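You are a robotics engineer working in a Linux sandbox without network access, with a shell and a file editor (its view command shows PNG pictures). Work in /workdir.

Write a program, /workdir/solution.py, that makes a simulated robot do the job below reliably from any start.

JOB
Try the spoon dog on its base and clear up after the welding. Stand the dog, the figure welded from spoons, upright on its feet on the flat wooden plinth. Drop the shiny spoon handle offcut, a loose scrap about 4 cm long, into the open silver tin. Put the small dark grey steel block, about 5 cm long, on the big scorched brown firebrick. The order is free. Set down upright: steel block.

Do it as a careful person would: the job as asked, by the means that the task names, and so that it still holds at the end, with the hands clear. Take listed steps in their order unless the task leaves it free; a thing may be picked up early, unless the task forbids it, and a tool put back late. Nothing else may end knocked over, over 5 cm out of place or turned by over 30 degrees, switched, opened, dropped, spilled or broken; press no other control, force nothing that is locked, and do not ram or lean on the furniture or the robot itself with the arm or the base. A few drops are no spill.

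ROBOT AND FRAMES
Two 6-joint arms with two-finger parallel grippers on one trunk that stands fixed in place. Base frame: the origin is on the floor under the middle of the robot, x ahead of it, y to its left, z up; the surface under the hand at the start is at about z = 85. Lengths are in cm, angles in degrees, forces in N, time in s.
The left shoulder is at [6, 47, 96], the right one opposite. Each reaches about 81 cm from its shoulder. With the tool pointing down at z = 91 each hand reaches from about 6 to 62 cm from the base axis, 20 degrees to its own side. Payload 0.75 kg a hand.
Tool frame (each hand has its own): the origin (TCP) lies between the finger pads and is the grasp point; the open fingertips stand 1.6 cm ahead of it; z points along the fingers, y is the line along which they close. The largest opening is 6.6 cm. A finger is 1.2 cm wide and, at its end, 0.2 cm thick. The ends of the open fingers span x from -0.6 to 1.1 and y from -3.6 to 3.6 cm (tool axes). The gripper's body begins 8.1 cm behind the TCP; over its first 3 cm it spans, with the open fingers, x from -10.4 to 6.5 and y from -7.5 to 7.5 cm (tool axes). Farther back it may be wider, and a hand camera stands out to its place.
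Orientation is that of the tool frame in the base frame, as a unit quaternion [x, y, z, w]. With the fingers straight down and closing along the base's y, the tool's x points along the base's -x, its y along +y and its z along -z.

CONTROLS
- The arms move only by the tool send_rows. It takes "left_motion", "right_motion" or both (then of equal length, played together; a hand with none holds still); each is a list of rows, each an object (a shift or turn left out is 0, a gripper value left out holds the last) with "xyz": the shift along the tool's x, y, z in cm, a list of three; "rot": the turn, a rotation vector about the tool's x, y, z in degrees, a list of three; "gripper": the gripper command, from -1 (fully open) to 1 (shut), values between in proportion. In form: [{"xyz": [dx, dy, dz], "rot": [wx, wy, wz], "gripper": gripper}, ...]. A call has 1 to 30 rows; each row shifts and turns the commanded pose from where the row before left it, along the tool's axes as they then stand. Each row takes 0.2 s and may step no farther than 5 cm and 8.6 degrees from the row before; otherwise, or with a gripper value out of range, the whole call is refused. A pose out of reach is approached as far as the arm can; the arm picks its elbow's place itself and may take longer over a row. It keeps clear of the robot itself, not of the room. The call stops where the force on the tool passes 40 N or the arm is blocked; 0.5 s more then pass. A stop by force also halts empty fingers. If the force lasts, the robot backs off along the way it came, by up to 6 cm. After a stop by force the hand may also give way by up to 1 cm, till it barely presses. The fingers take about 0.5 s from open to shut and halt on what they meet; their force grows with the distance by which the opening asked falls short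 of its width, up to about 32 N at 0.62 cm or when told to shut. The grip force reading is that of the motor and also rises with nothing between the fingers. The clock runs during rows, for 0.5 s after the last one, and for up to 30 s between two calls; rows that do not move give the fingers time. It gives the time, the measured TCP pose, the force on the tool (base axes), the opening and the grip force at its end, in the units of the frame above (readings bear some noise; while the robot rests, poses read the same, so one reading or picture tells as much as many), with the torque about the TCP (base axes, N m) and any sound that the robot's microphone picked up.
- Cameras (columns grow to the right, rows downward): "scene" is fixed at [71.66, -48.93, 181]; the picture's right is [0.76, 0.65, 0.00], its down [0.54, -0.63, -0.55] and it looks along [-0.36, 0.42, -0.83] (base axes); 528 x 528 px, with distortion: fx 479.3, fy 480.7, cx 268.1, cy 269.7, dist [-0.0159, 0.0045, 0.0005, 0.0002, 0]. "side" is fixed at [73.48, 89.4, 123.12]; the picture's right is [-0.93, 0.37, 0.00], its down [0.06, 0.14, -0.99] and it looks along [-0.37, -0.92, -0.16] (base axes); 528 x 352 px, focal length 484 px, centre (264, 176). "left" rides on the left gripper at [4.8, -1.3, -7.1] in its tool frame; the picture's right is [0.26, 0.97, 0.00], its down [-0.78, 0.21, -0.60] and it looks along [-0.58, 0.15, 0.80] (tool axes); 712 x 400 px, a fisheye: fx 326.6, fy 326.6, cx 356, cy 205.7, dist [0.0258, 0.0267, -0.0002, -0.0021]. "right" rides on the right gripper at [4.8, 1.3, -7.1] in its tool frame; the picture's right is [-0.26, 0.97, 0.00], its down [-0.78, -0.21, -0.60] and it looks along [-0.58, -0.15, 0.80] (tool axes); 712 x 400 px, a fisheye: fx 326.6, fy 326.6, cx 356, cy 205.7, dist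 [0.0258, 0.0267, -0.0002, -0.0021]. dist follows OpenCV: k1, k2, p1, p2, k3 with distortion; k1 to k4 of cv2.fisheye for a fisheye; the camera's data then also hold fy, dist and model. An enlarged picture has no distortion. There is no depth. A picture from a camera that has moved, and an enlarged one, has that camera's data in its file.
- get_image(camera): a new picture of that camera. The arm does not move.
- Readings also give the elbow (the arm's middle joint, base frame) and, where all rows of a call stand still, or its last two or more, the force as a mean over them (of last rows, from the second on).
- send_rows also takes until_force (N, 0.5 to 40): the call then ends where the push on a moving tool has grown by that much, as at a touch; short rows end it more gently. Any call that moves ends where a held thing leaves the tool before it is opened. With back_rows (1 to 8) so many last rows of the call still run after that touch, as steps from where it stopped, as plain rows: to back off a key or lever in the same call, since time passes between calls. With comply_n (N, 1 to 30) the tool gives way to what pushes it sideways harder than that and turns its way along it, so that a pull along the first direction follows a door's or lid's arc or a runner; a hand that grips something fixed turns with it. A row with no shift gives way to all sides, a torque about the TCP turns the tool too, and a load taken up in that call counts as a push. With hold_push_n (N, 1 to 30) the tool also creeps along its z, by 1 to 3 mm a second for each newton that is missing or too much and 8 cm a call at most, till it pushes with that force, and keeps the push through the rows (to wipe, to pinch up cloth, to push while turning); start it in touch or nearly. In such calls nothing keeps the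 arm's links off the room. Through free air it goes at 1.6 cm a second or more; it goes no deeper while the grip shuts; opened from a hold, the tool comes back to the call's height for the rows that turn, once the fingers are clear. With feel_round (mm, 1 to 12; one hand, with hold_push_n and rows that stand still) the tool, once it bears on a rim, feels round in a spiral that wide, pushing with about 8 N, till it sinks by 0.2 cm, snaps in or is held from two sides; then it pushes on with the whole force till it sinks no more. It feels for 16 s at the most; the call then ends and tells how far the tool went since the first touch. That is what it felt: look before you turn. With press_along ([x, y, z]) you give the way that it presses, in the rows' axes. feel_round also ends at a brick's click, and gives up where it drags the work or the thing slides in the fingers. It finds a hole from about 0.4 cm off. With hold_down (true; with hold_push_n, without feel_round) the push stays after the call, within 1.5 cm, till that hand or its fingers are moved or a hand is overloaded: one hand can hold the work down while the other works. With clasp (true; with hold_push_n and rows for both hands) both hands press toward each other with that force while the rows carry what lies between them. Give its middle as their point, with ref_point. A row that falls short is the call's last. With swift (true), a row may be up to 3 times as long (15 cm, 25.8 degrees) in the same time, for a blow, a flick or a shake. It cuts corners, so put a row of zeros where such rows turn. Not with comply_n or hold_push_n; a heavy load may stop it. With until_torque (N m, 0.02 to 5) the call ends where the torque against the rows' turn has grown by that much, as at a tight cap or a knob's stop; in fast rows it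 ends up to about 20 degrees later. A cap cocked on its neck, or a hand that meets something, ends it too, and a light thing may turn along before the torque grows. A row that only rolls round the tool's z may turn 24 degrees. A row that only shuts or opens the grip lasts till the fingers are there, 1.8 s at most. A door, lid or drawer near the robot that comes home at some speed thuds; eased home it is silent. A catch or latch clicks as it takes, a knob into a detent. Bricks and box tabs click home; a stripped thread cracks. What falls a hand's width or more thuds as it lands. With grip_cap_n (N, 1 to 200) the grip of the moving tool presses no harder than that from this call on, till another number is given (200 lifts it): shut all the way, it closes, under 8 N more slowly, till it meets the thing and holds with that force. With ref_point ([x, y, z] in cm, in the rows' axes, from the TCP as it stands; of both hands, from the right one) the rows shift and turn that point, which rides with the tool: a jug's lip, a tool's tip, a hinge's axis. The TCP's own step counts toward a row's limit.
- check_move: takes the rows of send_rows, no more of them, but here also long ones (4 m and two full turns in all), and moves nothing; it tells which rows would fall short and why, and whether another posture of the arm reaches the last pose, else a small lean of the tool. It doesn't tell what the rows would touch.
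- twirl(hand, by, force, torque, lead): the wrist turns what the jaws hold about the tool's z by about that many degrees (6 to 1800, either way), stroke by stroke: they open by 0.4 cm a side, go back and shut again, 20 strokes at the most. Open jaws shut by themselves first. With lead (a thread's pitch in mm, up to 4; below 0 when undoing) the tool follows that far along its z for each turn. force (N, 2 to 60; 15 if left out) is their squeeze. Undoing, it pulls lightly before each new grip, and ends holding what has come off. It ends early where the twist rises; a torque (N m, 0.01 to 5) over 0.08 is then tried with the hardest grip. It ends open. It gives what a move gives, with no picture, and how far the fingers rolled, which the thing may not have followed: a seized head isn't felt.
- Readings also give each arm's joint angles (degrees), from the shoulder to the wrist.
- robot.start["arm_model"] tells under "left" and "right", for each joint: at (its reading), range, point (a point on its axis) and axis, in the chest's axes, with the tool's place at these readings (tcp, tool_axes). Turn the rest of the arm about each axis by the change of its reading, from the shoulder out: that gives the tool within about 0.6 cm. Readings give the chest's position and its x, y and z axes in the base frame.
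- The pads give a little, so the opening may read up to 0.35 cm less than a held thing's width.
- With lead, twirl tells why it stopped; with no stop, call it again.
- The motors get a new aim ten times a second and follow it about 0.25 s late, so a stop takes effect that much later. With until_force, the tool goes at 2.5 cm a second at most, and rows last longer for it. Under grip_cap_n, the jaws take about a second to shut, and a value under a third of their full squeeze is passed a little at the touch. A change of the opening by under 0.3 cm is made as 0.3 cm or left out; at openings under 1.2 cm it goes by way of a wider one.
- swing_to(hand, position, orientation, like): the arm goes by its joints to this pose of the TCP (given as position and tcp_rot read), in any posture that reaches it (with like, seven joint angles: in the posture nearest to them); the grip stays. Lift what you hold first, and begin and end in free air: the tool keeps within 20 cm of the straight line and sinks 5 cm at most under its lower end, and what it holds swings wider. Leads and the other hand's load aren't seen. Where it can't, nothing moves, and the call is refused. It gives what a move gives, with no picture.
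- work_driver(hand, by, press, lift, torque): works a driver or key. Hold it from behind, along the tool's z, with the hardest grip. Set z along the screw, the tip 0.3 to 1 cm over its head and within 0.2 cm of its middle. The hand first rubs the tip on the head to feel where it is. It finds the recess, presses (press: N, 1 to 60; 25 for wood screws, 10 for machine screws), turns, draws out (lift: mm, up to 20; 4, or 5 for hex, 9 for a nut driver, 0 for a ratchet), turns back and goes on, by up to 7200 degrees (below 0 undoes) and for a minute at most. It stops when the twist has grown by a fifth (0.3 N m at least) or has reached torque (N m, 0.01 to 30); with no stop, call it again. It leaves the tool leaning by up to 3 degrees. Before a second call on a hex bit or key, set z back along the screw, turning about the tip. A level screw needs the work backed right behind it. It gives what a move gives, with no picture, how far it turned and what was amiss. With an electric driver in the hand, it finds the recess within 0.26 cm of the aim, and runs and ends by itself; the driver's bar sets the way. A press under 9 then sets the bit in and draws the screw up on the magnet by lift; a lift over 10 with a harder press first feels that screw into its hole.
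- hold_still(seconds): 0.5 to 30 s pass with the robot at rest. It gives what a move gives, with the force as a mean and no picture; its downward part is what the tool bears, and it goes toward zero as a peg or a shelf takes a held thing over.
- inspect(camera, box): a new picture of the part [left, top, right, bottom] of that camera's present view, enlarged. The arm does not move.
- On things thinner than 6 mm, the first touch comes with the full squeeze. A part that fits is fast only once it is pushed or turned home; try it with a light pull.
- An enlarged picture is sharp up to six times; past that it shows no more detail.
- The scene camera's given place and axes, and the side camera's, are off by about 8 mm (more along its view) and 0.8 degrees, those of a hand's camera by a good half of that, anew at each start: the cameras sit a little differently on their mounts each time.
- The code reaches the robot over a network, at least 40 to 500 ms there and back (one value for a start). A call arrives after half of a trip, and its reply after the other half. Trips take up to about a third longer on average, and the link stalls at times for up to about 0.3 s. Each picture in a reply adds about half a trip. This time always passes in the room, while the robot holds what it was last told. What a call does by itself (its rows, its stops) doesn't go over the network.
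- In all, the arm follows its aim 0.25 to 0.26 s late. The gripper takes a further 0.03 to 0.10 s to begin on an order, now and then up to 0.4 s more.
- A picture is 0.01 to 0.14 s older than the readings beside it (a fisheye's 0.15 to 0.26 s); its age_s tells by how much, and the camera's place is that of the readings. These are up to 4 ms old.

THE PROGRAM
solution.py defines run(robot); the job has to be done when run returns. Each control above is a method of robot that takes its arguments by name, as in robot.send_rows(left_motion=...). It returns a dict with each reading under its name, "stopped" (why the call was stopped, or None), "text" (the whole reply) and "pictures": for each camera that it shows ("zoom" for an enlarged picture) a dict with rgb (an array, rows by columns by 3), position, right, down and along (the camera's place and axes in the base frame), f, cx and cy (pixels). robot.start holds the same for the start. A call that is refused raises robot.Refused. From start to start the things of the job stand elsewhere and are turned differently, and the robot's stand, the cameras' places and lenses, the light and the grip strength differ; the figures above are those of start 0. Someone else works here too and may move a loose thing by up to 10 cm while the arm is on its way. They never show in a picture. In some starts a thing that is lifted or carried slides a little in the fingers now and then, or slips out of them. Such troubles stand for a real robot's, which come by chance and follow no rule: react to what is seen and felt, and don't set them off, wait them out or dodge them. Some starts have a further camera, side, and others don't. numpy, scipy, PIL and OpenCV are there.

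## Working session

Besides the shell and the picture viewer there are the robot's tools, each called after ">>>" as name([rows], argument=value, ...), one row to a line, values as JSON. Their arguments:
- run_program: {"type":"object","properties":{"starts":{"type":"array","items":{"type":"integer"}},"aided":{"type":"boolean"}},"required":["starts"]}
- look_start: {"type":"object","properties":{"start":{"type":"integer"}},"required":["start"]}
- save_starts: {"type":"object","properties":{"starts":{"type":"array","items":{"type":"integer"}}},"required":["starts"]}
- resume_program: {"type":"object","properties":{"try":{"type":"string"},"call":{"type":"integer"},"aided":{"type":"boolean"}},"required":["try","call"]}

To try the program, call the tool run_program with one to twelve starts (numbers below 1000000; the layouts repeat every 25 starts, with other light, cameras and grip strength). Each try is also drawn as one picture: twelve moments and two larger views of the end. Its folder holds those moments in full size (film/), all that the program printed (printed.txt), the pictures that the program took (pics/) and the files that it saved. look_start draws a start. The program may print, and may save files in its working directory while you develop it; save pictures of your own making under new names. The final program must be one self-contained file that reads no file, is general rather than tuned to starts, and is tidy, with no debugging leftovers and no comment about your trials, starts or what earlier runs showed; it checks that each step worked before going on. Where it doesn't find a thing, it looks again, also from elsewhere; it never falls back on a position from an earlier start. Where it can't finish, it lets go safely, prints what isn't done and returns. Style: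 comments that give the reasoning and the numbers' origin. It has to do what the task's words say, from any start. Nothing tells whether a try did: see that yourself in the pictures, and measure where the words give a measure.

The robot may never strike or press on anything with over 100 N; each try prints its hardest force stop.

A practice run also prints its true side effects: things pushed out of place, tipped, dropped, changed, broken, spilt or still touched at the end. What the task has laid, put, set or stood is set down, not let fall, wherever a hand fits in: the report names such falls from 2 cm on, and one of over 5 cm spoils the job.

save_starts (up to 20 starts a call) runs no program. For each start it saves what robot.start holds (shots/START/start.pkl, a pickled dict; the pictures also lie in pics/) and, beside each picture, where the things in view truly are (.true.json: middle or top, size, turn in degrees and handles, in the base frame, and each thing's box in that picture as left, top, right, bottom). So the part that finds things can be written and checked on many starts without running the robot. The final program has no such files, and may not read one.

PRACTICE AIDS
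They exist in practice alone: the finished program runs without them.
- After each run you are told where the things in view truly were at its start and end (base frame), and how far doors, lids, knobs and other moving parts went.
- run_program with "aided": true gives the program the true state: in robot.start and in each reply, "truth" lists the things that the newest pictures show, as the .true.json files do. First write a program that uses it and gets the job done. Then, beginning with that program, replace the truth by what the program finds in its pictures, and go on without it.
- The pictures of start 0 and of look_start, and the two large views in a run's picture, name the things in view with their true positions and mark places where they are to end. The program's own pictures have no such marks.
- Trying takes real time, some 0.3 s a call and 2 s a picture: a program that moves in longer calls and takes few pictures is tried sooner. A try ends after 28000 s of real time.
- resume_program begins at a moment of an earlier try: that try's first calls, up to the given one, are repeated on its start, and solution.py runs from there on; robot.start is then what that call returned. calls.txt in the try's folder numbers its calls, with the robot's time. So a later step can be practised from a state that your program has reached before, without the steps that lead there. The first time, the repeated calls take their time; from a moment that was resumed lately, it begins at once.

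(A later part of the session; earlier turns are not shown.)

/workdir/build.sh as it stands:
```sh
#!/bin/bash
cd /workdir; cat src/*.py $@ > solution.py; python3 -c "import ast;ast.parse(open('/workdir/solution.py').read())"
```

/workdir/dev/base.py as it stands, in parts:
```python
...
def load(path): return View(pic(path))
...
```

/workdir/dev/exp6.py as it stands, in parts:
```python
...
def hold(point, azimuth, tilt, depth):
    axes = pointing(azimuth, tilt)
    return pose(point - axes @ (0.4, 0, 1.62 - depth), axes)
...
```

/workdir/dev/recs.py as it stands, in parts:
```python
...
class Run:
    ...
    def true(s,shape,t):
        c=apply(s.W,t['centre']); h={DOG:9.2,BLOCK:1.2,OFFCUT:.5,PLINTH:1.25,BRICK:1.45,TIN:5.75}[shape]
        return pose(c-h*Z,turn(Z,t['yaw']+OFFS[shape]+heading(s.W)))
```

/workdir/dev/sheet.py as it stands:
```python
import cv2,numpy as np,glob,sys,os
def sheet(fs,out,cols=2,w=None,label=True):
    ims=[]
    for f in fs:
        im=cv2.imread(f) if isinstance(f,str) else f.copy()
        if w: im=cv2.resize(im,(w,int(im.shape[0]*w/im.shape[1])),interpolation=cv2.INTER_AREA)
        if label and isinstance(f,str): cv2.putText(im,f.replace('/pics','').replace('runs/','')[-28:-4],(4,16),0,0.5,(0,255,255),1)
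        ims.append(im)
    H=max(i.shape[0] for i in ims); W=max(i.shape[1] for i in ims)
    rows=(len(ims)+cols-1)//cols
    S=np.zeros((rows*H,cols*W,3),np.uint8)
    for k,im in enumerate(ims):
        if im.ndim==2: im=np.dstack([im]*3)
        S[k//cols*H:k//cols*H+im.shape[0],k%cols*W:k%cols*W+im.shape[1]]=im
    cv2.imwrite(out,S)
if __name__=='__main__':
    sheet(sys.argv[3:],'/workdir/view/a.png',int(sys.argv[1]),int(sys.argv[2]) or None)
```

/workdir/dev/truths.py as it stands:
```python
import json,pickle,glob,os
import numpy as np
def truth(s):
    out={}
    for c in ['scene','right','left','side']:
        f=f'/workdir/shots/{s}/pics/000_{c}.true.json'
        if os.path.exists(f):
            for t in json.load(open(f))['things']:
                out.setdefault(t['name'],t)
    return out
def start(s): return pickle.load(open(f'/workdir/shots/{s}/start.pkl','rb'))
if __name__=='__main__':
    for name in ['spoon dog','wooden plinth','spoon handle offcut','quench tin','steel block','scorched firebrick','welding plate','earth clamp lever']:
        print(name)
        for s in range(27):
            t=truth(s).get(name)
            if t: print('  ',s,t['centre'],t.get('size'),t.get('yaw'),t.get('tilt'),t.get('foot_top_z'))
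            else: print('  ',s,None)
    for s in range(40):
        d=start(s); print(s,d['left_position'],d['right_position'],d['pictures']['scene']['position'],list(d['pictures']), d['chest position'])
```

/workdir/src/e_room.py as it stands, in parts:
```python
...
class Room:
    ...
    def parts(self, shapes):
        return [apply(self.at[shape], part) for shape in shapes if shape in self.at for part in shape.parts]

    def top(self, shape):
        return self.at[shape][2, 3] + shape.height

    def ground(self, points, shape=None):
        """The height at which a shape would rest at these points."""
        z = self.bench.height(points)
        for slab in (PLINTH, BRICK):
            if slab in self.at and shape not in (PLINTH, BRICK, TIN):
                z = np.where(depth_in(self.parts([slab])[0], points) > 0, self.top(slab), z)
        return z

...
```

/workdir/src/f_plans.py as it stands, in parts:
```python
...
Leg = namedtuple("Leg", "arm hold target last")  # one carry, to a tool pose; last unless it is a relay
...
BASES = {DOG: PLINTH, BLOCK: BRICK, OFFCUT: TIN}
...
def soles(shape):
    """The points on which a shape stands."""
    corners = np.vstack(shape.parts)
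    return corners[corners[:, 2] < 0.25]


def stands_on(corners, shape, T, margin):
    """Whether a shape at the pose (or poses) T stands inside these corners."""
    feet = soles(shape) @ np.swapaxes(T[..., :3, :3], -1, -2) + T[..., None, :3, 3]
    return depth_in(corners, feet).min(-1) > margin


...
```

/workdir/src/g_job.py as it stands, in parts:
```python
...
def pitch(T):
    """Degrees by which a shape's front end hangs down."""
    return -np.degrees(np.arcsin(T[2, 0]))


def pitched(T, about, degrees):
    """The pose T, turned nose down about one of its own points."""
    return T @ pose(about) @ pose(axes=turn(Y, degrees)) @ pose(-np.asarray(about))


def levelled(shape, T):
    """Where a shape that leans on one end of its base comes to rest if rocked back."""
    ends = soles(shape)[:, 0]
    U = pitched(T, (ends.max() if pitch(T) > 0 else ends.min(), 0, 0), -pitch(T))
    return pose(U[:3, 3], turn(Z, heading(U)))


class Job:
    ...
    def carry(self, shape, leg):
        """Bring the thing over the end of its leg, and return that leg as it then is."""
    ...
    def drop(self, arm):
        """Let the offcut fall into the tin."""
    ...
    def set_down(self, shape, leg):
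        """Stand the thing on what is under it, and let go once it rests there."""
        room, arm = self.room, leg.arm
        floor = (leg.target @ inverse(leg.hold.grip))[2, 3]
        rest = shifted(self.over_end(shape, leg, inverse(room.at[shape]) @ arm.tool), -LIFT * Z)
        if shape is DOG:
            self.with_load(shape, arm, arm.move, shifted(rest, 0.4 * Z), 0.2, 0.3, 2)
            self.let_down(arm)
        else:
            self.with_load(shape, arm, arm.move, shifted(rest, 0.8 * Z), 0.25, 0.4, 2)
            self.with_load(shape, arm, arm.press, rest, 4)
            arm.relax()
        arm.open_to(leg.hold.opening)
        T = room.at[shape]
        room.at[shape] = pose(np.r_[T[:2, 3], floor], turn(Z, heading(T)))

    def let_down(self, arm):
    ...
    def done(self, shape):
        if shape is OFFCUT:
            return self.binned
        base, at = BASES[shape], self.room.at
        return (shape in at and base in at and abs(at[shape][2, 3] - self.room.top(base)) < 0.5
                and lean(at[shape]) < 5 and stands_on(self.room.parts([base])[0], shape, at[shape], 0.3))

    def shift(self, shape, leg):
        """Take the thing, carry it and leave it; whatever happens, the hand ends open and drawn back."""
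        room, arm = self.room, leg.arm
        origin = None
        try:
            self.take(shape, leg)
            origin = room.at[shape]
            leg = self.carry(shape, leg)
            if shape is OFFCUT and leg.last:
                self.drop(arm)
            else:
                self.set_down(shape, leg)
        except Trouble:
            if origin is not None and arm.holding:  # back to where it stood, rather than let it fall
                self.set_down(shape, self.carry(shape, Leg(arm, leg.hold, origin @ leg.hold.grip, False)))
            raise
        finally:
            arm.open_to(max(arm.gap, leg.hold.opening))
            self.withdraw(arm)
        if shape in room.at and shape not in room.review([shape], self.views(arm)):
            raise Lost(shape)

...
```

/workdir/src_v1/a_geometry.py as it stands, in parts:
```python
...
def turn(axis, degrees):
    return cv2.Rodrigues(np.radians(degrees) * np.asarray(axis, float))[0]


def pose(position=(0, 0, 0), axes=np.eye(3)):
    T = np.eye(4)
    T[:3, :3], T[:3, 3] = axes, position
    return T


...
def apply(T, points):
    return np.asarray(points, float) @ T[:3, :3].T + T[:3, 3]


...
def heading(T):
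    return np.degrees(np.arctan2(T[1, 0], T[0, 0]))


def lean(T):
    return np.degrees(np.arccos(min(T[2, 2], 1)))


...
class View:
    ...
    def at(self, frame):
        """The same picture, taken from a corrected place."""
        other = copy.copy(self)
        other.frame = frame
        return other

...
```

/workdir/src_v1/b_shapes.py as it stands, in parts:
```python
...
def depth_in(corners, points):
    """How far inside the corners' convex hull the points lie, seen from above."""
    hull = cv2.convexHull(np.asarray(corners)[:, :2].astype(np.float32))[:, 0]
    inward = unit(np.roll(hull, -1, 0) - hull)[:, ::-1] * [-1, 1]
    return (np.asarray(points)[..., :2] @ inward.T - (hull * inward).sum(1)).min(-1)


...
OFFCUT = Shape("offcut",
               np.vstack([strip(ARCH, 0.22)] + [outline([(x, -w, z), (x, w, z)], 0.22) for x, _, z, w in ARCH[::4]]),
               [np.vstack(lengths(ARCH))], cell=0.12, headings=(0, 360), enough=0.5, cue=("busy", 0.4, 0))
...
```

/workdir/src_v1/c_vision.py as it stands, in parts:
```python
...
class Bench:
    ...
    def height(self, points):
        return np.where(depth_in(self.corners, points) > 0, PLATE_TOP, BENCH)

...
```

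View /workdir/runs/025_start9/film.png

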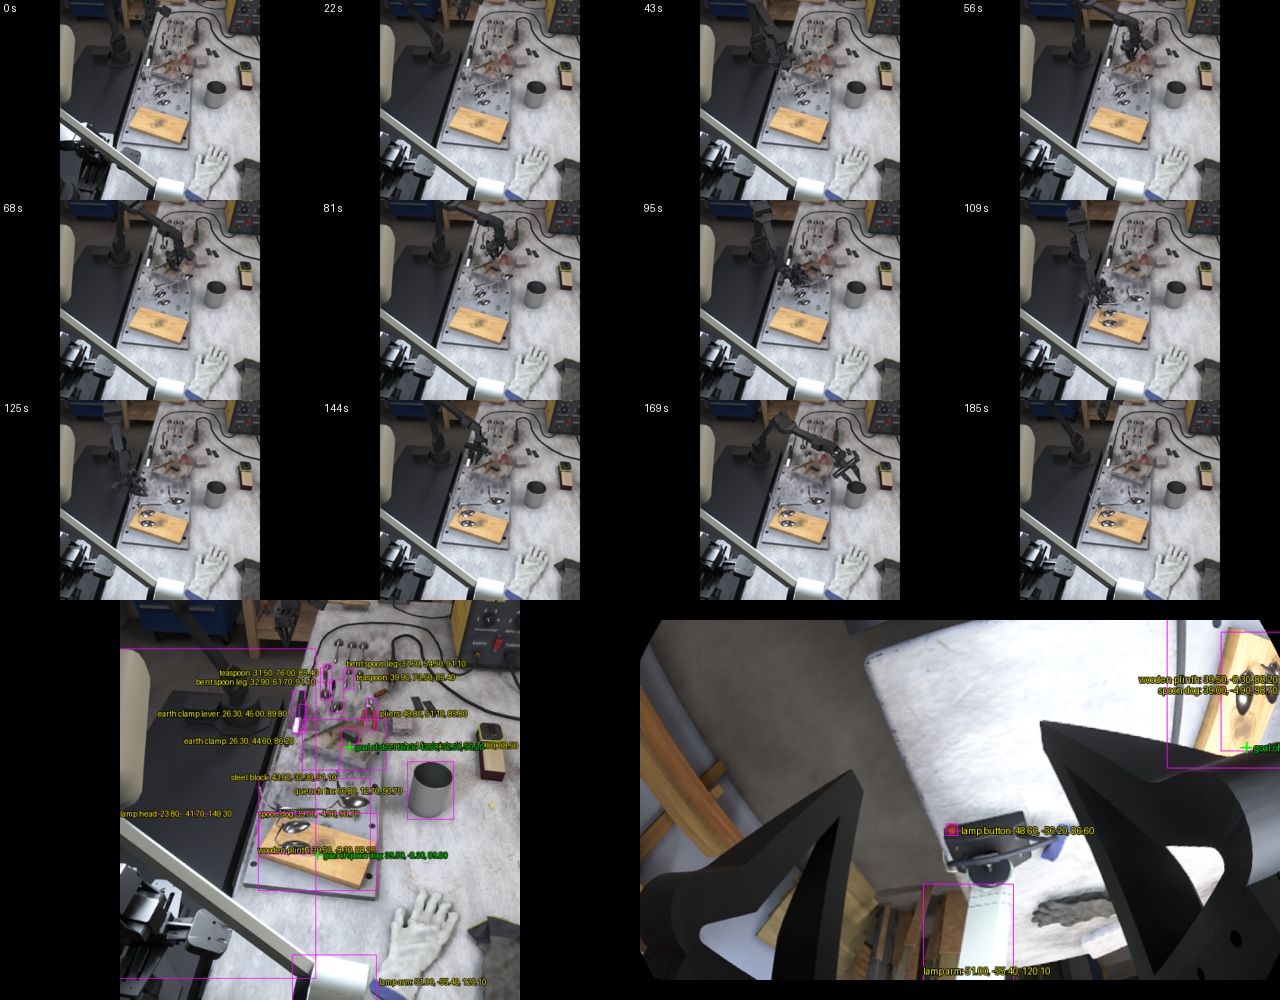

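```bash
cd /workdir && grep -n "steel block" runs/025_start2/out.txt | sed 's/  */ /g' | cut -c1-170; echo; grep -n "firebrick" runs/025_start21/out.txt | sed 's/  */ /g' | cut -c1-170; echo;  sed 's/  */ /g' runs/025_start21/out.txt | sed -n 8,42p | cut -c1-150
```

```text
10:[13] seek steel block True 0.48 2nd 0.36 [25.79 11.76 86.99] 106 | true [25.63 11.78 88.2 ] yaw -74 tilt 0
12:[13] PLAN steel block left az180 roll0 tilt15 cost 1.6 last [43.88 26.76 92.27]
15:[17] seek steel block True 0.44 2nd 0.22 [25.79 11.75 86.99] 106 | true [25.63 11.78 88.2 ] yaw -74 tilt 0
18:[20] seek steel block True 0.54 2nd 0.19 [25.8 11.73 86.99] 107 | true [25.63 11.78 88.2 ] yaw -74 tilt 0
20:[24] seek steel block True 0.52 2nd 0.41 [25.77 11.73 86.99] 107 | true [25.63 11.78 88.2 ] yaw -74 tilt 0
31:[39] seek steel block True 0.54 2nd 0.23 [43.62 26.73 89.89] 133 | true [43.49 26.72 91.1 ] yaw -48 tilt 0
56:[75] seek steel block True 0.66 2nd 0.23 [40.77 27.78 89.91] 133 | true [40.59 27.81 91.1 ] yaw -48 tilt 0
58:[75] TROUBLE the steel block is not where it was

5:[8] seek firebrick True 0.8 2nd 0.53 [42.67 6.19 87. ] 0 | true [42.69 6.2 88.5 ] yaw -0 tilt 0

[11] travel right True [ 24. -47. 114.] (5, 3) left 0.2 gap 6.6
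[12] travel left True [ 25. 5. 113.] (5, 3) left 0.3 gap 6.6
[13] look left (383, 483) [ 0.56 -0.48 0.23] [-1.9 0.8 1.8]
[13] seek steel block True 0.62 2nd 0.22 [28.33 -7.27 86.99] 107 | true [28.18 -7.29 88.2 ] yaw 107 tilt 0
[13] seek offcut True 0.62 2nd 0.36 [31.37 9. 87.01] 68 | true [31.21 8.99 87.5 ] yaw 68 tilt 6
[13] PLAN offcut right az-0 roll-9 tilt15 cost 5.8 last [ 72.76 -20.75 100.55]
[14] open [ 23.94 -47.04 113.75]
[15] travel left True [ 24. 47. 114.] (5, 3) left 0.2 gap 6.6
[17] travel right True [30. 8. 96.] (5, 3) left 0.6 gap 2.33
[19] seek offcut True 0.68 2nd 0.46 [31.36 9.01 87.02] 68 | true [31.21 8.99 87.5 ] yaw 68 tilt 6
[20] move True left [-0.03 0.19 -0.06] 0.3
[22] seek offcut True 0.62 2nd 0.32 [31.4 9.04 87.02] 69 | true [31.21 8.99 87.5 ] yaw 68 tilt 6
[26] move True left [-0.07 -0.23 0.07] 0.4
[27] look right (70, 79) NO FIX
[28] seek offcut True 0.43 2nd 0.44 [31.39 9.05 87.03] 69 | true [31.21 8.99 87.5 ] yaw 68 tilt 6
[29] shut gap 1.02 33.1
[32] travel right True [ 73. -21. 101.] (5, 1.2) left 0.5 gap 1.02
[33] look right (259, 271) [-0.1 -0.38 0.03] [-0.2 -0.4 0.5]
[34] in fingers 0.42 [ 74.29 -20.29 99.77] pitch 65.1 roll 21.3 chg [-0.02 -0.23 0.24] [0.5 1.1 0.9] | true [ 73.68 -20.65 99.9 ] yaw -87 tilt 74
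[35] SOUND ['heard: thud'] []
[35] open [ 72.78 -21.73 100.18]
[37] in fingers 0.05 NONE | true [ 71.19 -19.13 85.9 ] yaw -98 tilt 167
[38] open [ 72.77 -21.76 99.97]
[39] PLAN steel block left az180 roll0 tilt30 cost 2.0 last [44.67 6.89 92.27]
[40] open [ 23.57 47. 113.96]
[41] travel right True [ 24. -47. 114.] (5, 3) left 0.2 gap 3.01
[42] travel left True [27. -4. 96.] (5, 3) left 0.5 gap 4.99
[44] seek steel block True 0.76 2nd 0.34 [28.32 -7.28 86.99] 107 | true [28.18 -7.29 88.2 ] yaw 107 tilt 0
[45] move True left [0.14 0.12 0. ] 0.4
[47] seek steel block True 0.73 2nd 0.43 [28.31 -7.3 86.98] 107 | true [28.18 -7.29 88.2 ] yaw 107 tilt 0
[48] move True left [ 0. 0.12 -0. ] 0.7
[50] seek steel block True 0.63 2nd 0.57 [28.3 -7.3 86.98] 107 | true [28.18 -7.29 88.2 ] yaw 107 tilt 0
[51] shut gap 1.95 32.9
[52] travel left True [45. 7. 94.] (5, 1.2) left 0.4 gap 1.95
[54] in fingers 0.59 [44.21 6.75 90.84] pitch -0.2 roll 0.4 chg [-0.13 0.24 -0.19] [ 0. -0.1 0.4] | true [44.2 6.78 92.1 ] yaw 90 tilt 1
```

```bash
cd /workdir && cat dev/base.py dev/recs.py dev/p1.py dev/p4.py; cat runs/025_start21/printed.txt | tail -5; python3 - <<'E'
import json
t=json.load(open('/workdir/shots/0/pics/000_scene.true.json'))
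print(type(t)); 
for x in (t if isinstance(t,list) else t.get('things',t)):
    if any(k in x['name'] for k in ('dog','block','offcut','tin','plinth','brick')): print(x)
E
```

```text
import sys,json,pickle,glob,time,os
sys.path.insert(0,'/workdir/dev')
for f in sorted(glob.glob('/workdir/src/*.py')): exec(compile(open(f).read(),f,'exec'))
from sheet import sheet
from truths import truth,start
np.set_printoptions(precision=2,suppress=True,linewidth=170)
def pic(path):
    d=json.load(open(path+'.json')); d['rgb']=cv2.imread(path+'.png')[...,::-1].copy(); return d
def load(path): return View(pic(path))
def draw(v,E,col=(0,255,0),im=None,k=1):
    if im is None: im=cv2.resize(v.rgb[...,::-1],None,fx=k,fy=k,interpolation=cv2.INTER_CUBIC)
    for u,w in (v.project(E[:,:3])+0.5)*k-0.5:
        if abs(u)<5000 and abs(w)<5000: cv2.circle(im,(int(round(u*8)),int(round(w*8))),6,col,-1,cv2.LINE_AA,3)
    return im
def rd(r,h): return pose(r[h+'_position'],Rotation.from_quat(r[h+'_tcp_rot']).as_matrix())
from base import *
SH={s.name:s for s in (DOG,BLOCK,OFFCUT,PLINTH,BRICK,TIN)}
OFFS={DOG:180,BLOCK:90,OFFCUT:180,PLINTH:0,BRICK:90,TIN:0}
class Run:
    def __init__(s,d):
        s.d=d if d.startswith('/') else '/workdir/runs/'+d
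        s.rec=pickle.load(open(s.d+'/rec.pkl','rb'))
        calls=[int(l.split()[0]) for l in open(s.d+'/calls.txt') if l.split()[-1] in('get_image','inspect')]
        files=sorted(f[:-4] for f in glob.glob(s.d+'/pics/*.png') if not os.path.basename(f).startswith('000'))
        files.sort(key=lambda f:int(os.path.basename(f).split('_')[0]))
        s.file=dict(zip(calls,files)); s.cache={}
        p=[r for r in s.rec if r[0]=='plate'][-1]; s.plate,s.W=p[1],p[2]
    def views(s,packed):
        out=[]
        for n,kind,frame,bits,shape in packed:
            if n not in s.cache:
                if len(s.cache)>12: s.cache.clear()
                s.cache[n]=load(s.file[n])
            v=s.cache[n].at(frame); v.open=np.unpackbits(bits)[:shape[0]*shape[1]].reshape(shape); v.n=n; v.kind=kind; out.append(v)
        return out
    def room(s,at):
        r=Room.__new__(Room); r.bench=s.__dict__.setdefault('bench',Bench(s.plate)); r.at={SH[k]:T for k,T in at.items()}; return r
    def true(s,shape,t):
        c=apply(s.W,t['centre']); h={DOG:9.2,BLOCK:1.2,OFFCUT:.5,PLINTH:1.25,BRICK:1.45,TIN:5.75}[shape]
        return pose(c-h*Z,turn(Z,t['yaw']+OFFS[shape]+heading(s.W)))
from base import *
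class A(Arm):
    def __init__(s,side):
        s.side,s.sign=side,1 if side=='left' else -1; s.shoulder=s.foot=np.array([6.,47*s.sign,96]); s.measured=[]; s.gap=6.6; s.home=s.read=pose((24,47*s.sign,114),DOWN)
class R(Room):
    def __init__(s,n):
        tr=truth(n); tr=tr if isinstance(tr,dict) else {t['name']:t for t in tr}
        s.arms=[A('left'),A('right')]; d=np.array(tr['spoon dog']['centre'][:2])
        s.bench=Bench(pose(np.r_[d-(4.85,3.05),87]))
        P=lambda n,z,dy:pose(np.r_[tr[n]['centre'][:2],z],turn(Z,tr[n]['yaw']+dy))
        s.at={DOG:P('spoon dog',87,180),PLINTH:P('wooden plinth',87,0),TIN:P('quench tin',85,0),BLOCK:P('steel block',87,90),
              BRICK:pose(np.r_[d+(-1.7,19.05),87]),OFFCUT:pose(np.r_[d+(-13.15,21.75),87],turn(Z,68))}
def describe(h):
    R=h.grip[:3,:3]
    if abs(R[2,1])>.8: return f'dir{np.degrees(np.arctan2(R[1,2],R[0,2])):4.0f} cam{"head" if R[0,0]>0 else "tail"}'
    return f'az{np.degrees(np.arctan2(-R[0,1],R[1,1])):4.0f} roll{np.degrees(np.arcsin(R[2,1])):4.0f} tilt{np.degrees(np.arctan2(-R[2,0],-R[2,2])):4.0f}'
if __name__=='__main__':
  for n in map(int,sys.argv[1:]):
    room=R(n)
    for shape in [eval(x) for x in os.environ.get("S","OFFCUT,BLOCK,DOG").split(",")]:
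        for k in range(3):
            t0=time.time(); pl=Planner(room,shape)
            try: leg=pl.leg()
            except Trouble as e: print(n,e,round(time.time()-t0,1)); break
            O=leg.target@inverse(leg.hold.grip)
            rel=inverse(room.at[BASES[shape]])@O
            print(f'{n:2} {shape.name[-6:]:6} {leg.arm.side:5}',describe(leg.hold),f'cost {pl.debug:.1f}','->' if leg.last else 'RELAY',(rel if leg.last else O)[:3,3].round(1),round(heading(rel if leg.last else O)),leg.arm.posture(leg.target)[3:].round(),f'{time.time()-t0:.1f}s')
            room.at[shape]=O
            if leg.last: break
        if shape is OFFCUT: room.at.pop(OFFCUT)
from p1 import *
def disturb(room,shape,rng):
    for _ in range(200):
        a=rng.uniform(0,7); T=shifted(room.at[shape],rng.uniform(4,10)*np.array([np.cos(a),np.sin(a),0]))@pose(axes=turn(Z,rng.normal(0,5)))
        if shape is TIN:
            if depth_in(room.bench.corners,T[None,:3,3])[0]>-5.5 or T[0,3]>80: continue
        elif shape in(PLINTH,BRICK):
            if depth_in(room.bench.corners,T[None,:3,3])[0]<3: continue
        elif not stands_on(room.bench.corners,shape,T,0): continue
        b=apply(T,shape.body); ob=np.vstack([apply(U,s.body) for s,U in room.at.items() if s is not shape])
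        if cKDTree(ob).query(b)[0].min()<1.2: continue
        if any(depth_in(room.parts([s])[0],b[b[:,2]<90]).max()>-.5 for s in(PLINTH,BRICK) if s is not shape): continue
        d=(T-room.at[shape])[:2,3]; room.at[shape]=T; return d
if __name__=='__main__':
 for seed in range(int(sys.argv[1]),int(sys.argv[2])):
  rng=np.random.default_rng(seed); n=seed%25; room=R(n); who=[eval(x) for x in os.environ.get('W','DOG,PLINTH,BRICK').split(',')]; who=who[rng.integers(len(who))]
  d=disturb(room,who,rng); out=[]
  for shape in [eval(x) for x in os.environ.get("S","BLOCK,DOG").split(",")]:
    for k in range(3):
        t0=time.time(); pl=Planner(room,shape)
        try: leg=pl.leg()
        except Trouble as e: out.append(f'FAIL {shape.name} {time.time()-t0:.0f}s'); break
        room.at[shape]=leg.target@inverse(leg.hold.grip)
        if pl.debug>3 or not leg.last or k: out.append(f'{shape.name[-5:]} {leg.arm.side[0]} {describe(leg.hold)} c{pl.debug:.1f} {"" if leg.last else "RELAY"} {time.time()-t0:.0f}s')
        if leg.last: break
    if shape is OFFCUT: room.at.pop(OFFCUT)
  if out: print(seed,who.name,d,' | '.join(out),flush=True)
spoon dog to the plinth: done
steel block to the firebrick: done
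offcut to the tin: done
<class 'dict'>
{'name': 'spoon dog', 'centre': [43.6, -12.2, 96.2], 'size': [24.4, 10.4, 18.4], 'yaw': -152.0, 'tilt': 0, 'foot_top_z': [87.0, 105.4], 'box': [210, 276, 337, 350]}
{'name': 'wooden plinth', 'centre': [40.0, -33.6, 88.2], 'size': [26.0, 13.0, 2.5], 'yaw': -172.0, 'tilt': 0, 'foot_top_z': [87.0, 89.5], 'box': [115, 335, 261, 463]}
{'name': 'spoon handle offcut', 'centre': [30.4, 9.5, 87.5], 'size': [4.2, 1.1, 1.1], 'yaw': -112.0, 'tilt': 6, 'foot_top_z': [86.9, 88.1], 'box': [281, 235, 298, 241]}
{'name': 'quench tin', 'centre': [72.0, -18.6, 90.7], 'size': [10.0, 10.0, 11.5], 'yaw': 3.0, 'tilt': 0, 'foot_top_z': [85.0, 96.5], 'box': [339, 404, 407, 478]}
{'name': 'steel block', 'centre': [25.6, -5.9, 88.2], 'size': [2.0, 5.0, 2.4], 'yaw': -11.0, 'tilt': 0, 'foot_top_z': [87.0, 89.4], 'box': [220, 255, 243, 276]}
{'name': 'scorched firebrick', 'centre': [41.9, 6.8, 88.5], 'size': [19.2, 25.8, 3.0], 'yaw': -90.0, 'tilt': 0, 'foot_top_z': [87.0, 89.9], 'box': [275, 237, 381, 313]}
```

```bash
cd /workdir && sed 's/  */ /g' runs/025_start2/out.txt | sed -n 46,72p | cut -c1-150; python3 - <<'E'
import pickle
rec=pickle.load(open('/workdir/runs/025_start2/rec.pkl','rb'))
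for r in rec:
    if r[0]=='seek' and r[1]=='steel block': print([p[0] for p in r[2]][-1], r[6]['centre'], r[6]['yaw'], r[7])
rec=pickle.load(open('/workdir/runs/025_start21/rec.pkl','rb'))
for r in rec:
    if r[0]=='seek' and r[1]=='firebrick': print([p[0] for p in r[2]][-1], r[6]['centre'], r[6]['yaw'], r[7])
E
```

```text
[62] in fingers 0.59 [ 35.52 -16.48 89.54] pitch -0.3 roll 0.4 chg [0.14 0. 0.1 ] [ 0.2 -0.3 -0.4] | true [ 35.39 -16.5 98.7 ] yaw 3 tilt 0
[64] look left (11, 22) NO FIX
[65] in fingers 0.63 [ 35.44 -16.52 89.54] pitch -0.2 roll 0.3 chg [-0.02 -0.03 0.05] [-0.1 -0.2 -0.1] | true [ 35.39 -16.5 98.7 ] yaw 3 tilt 0
[66] open [ 33.16 -16.6 99.17]
[67] open [ 33.16 -16.6 99.18]
[69] look left (11, 22) NO FIX
[70] seek spoon dog True 0.61 2nd 0.21 [ 35.4 -16.59 89.52] 3 | true [ 35.39 -16.5 98.7 ] yaw 3 tilt 0
[70] PLAN offcut left az-0 roll-9 tilt-0 cost 4.0 last [ 65.4 7.81 100.55]
[71] open [ 29.68 -10.62 101.1 ]
[73] travel left True [29. 30. 96.] (5, 3) left 0.2 gap 2.29
[75] seek steel block True 0.66 2nd 0.23 [40.77 27.78 89.91] 133 | true [40.59 27.81 91.1 ] yaw -48 tilt 0
[75] seek offcut True 0.66 2nd 0.41 [30.49 28.89 87.02] 68 | true [30.29 28.89 87.5 ] yaw 68 tilt 6
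[75] TROUBLE the steel block is not where it was
[76] open [29.23 29.45 95.75]
[77] PLAN offcut left az-0 roll-9 tilt-0 cost 4.1 last [ 65.4 7.81 100.55]
[78] open [ 28.28 30.09 102.67]
[79] travel left True [30. 30. 96.] (5, 3) left 0.4 gap 2.29
[81] seek offcut True 0.66 2nd 0.42 [30.49 28.88 87.04] 68 | true [30.29 28.89 87.5 ] yaw 68 tilt 6
[82] move True left [ 0.17 -0.04 -0.04] 0.5
[84] seek offcut True 0.64 2nd 0.4 [30.47 28.87 87.05] 68 | true [30.29 28.89 87.5 ] yaw 68 tilt 6
[85] move True left [-0.09 0.05 -0.03] 0.3
[86] look left (62, 66) NO FIX
[87] seek offcut True 0.63 2nd 0.4 [30.18 28.14 87.04] -110 | true [30.29 28.89 87.5 ] yaw 68 tilt 6
[88] move True left [-0.01 -0.13 0.02] 0.4
[89] look left (62, 66) NO FIX
[90] seek offcut True 0.6 2nd 0.41 [30.45 28.76 87.05] 69 | true [30.29 28.89 87.5 ] yaw 68 tilt 6
[91] move True left [ 0.05 0.04 -0.07] 0.2
13 [25.7, 12.4, 88.2] -164.0 True
16 [25.7, 12.4, 88.2] -164.0 True
19 [25.7, 12.4, 88.2] -164.0 True
23 [25.7, 12.4, 88.2] -164.0 True
38 [43.6, 27.3, 91.1] -138.0 True
42 [43.6, 27.3, 91.1] -138.0 True
46 [43.6, 27.3, 91.1] -138.0 True
74 [40.7, 28.4, 91.1] -138.0 True
80 [40.7, 28.4, 91.1] -138.0 True
83 [40.7, 28.4, 91.1] -138.0 True
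110 [40.7, 28.4, 91.1] -138.0 True
8 [41.9, 6.8, 88.5] -90.0 True
18 [41.9, 6.8, 88.5] -90.0 True
22 [41.9, 6.8, 88.5] -90.0 True
43 [41.9, 6.7, 88.5] -89.0 True
47 [41.9, 6.7, 88.5] -89.0 True
53 [41.9, 6.7, 88.5] -89.0 True
67 [41.9, 6.7, 88.5] -89.0 True
70 [41.9, 6.7, 88.5] -89.0 True
101 [41.9, 6.7, 88.5] -89.0 True
```

```bash
cd /workdir && python3 - <<'E'
import re
p='src/g_job.py'; s=open(p).read()
s=s.replace('''def levelled(shape, T):
    """Where a shape that leans on one end of its base comes to rest if rocked back."""
    ends = soles(shape)[:, 0]
    U = pitched(T, (ends.max() if pitch(T) > 0 else ends.min(), 0, 0), -pitch(T))
    return pose(U[:3, 3], turn(Z, heading(U)))
''','''def standing(T, floor):
    """The upright pose under T, on a floor at this height."""
    return pose(np.r_[T[:2, 3], floor], turn(Z, heading(T)))
''')
s=s.replace('''        T = room.at[shape]
        room.at[shape] = pose(np.r_[T[:2, 3], floor], turn(Z, heading(T)))
''','''        room.at[shape] = standing(room.at[shape], floor)
''')
s=s.replace('''        base, at = BASES[shape], self.room.at
        return (shape in at and base in at and abs(at[shape][2, 3] - self.room.top(base)) < 0.5
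                and lean(at[shape]) < 5 and stands_on(self.room.parts([base])[0], shape, at[shape], 0.3))
''','''        room, base = self.room, BASES[shape]
        if shape not in room.at or base not in room.at:
            return False
        T, corners = room.at[shape], room.parts([base])[0]
        return (abs(T[2, 3] - room.top(base)) < 0.5 and lean(T) < 5
                and stands_on(corners, shape, T, 0.4) and depth_in(corners, T[:3, 3]) > 2.5)

    def put_back(self, shape, leg, origin):
        """Return a thing to where it was taken or, with no way there, lower it where it is."""
        room, grip = self.room, leg.hold.grip
        try:
            leg = self.carry(shape, Leg(leg.arm, leg.hold, standing(origin, origin[2, 3]) @ grip, False))
        except Trouble:
            floor = room.ground(apply(room.at[shape], soles(shape)), shape).max()
            leg = Leg(leg.arm, leg.hold, standing(room.at[shape], floor) @ grip, False)
        if leg.arm.holding:
            self.leave(shape, leg)

    def leave(self, shape, leg):
        if shape is OFFCUT and leg.last:
            self.drop(leg.arm)
        else:
            self.set_down(shape, leg)
''')
s=s.replace('''            leg = self.carry(shape, leg)
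            if shape is OFFCUT and leg.last:
                self.drop(arm)
            else:
                self.set_down(shape, leg)
        except Trouble:
            if origin is not None and arm.holding:  # back to where it stood, rather than let it fall
                self.set_down(shape, self.carry(shape, Leg(arm, leg.hold, origin @ leg.hold.grip, False)))
            raise
''','''            self.leave(shape, self.carry(shape, leg))
        except Trouble:
            if origin is not None and arm.holding:
                self.put_back(shape, leg, origin)
            raise
''')
open(p,'w').write(s)
E
./build.sh dev/log.py && echo ok
```

```text
ok
```

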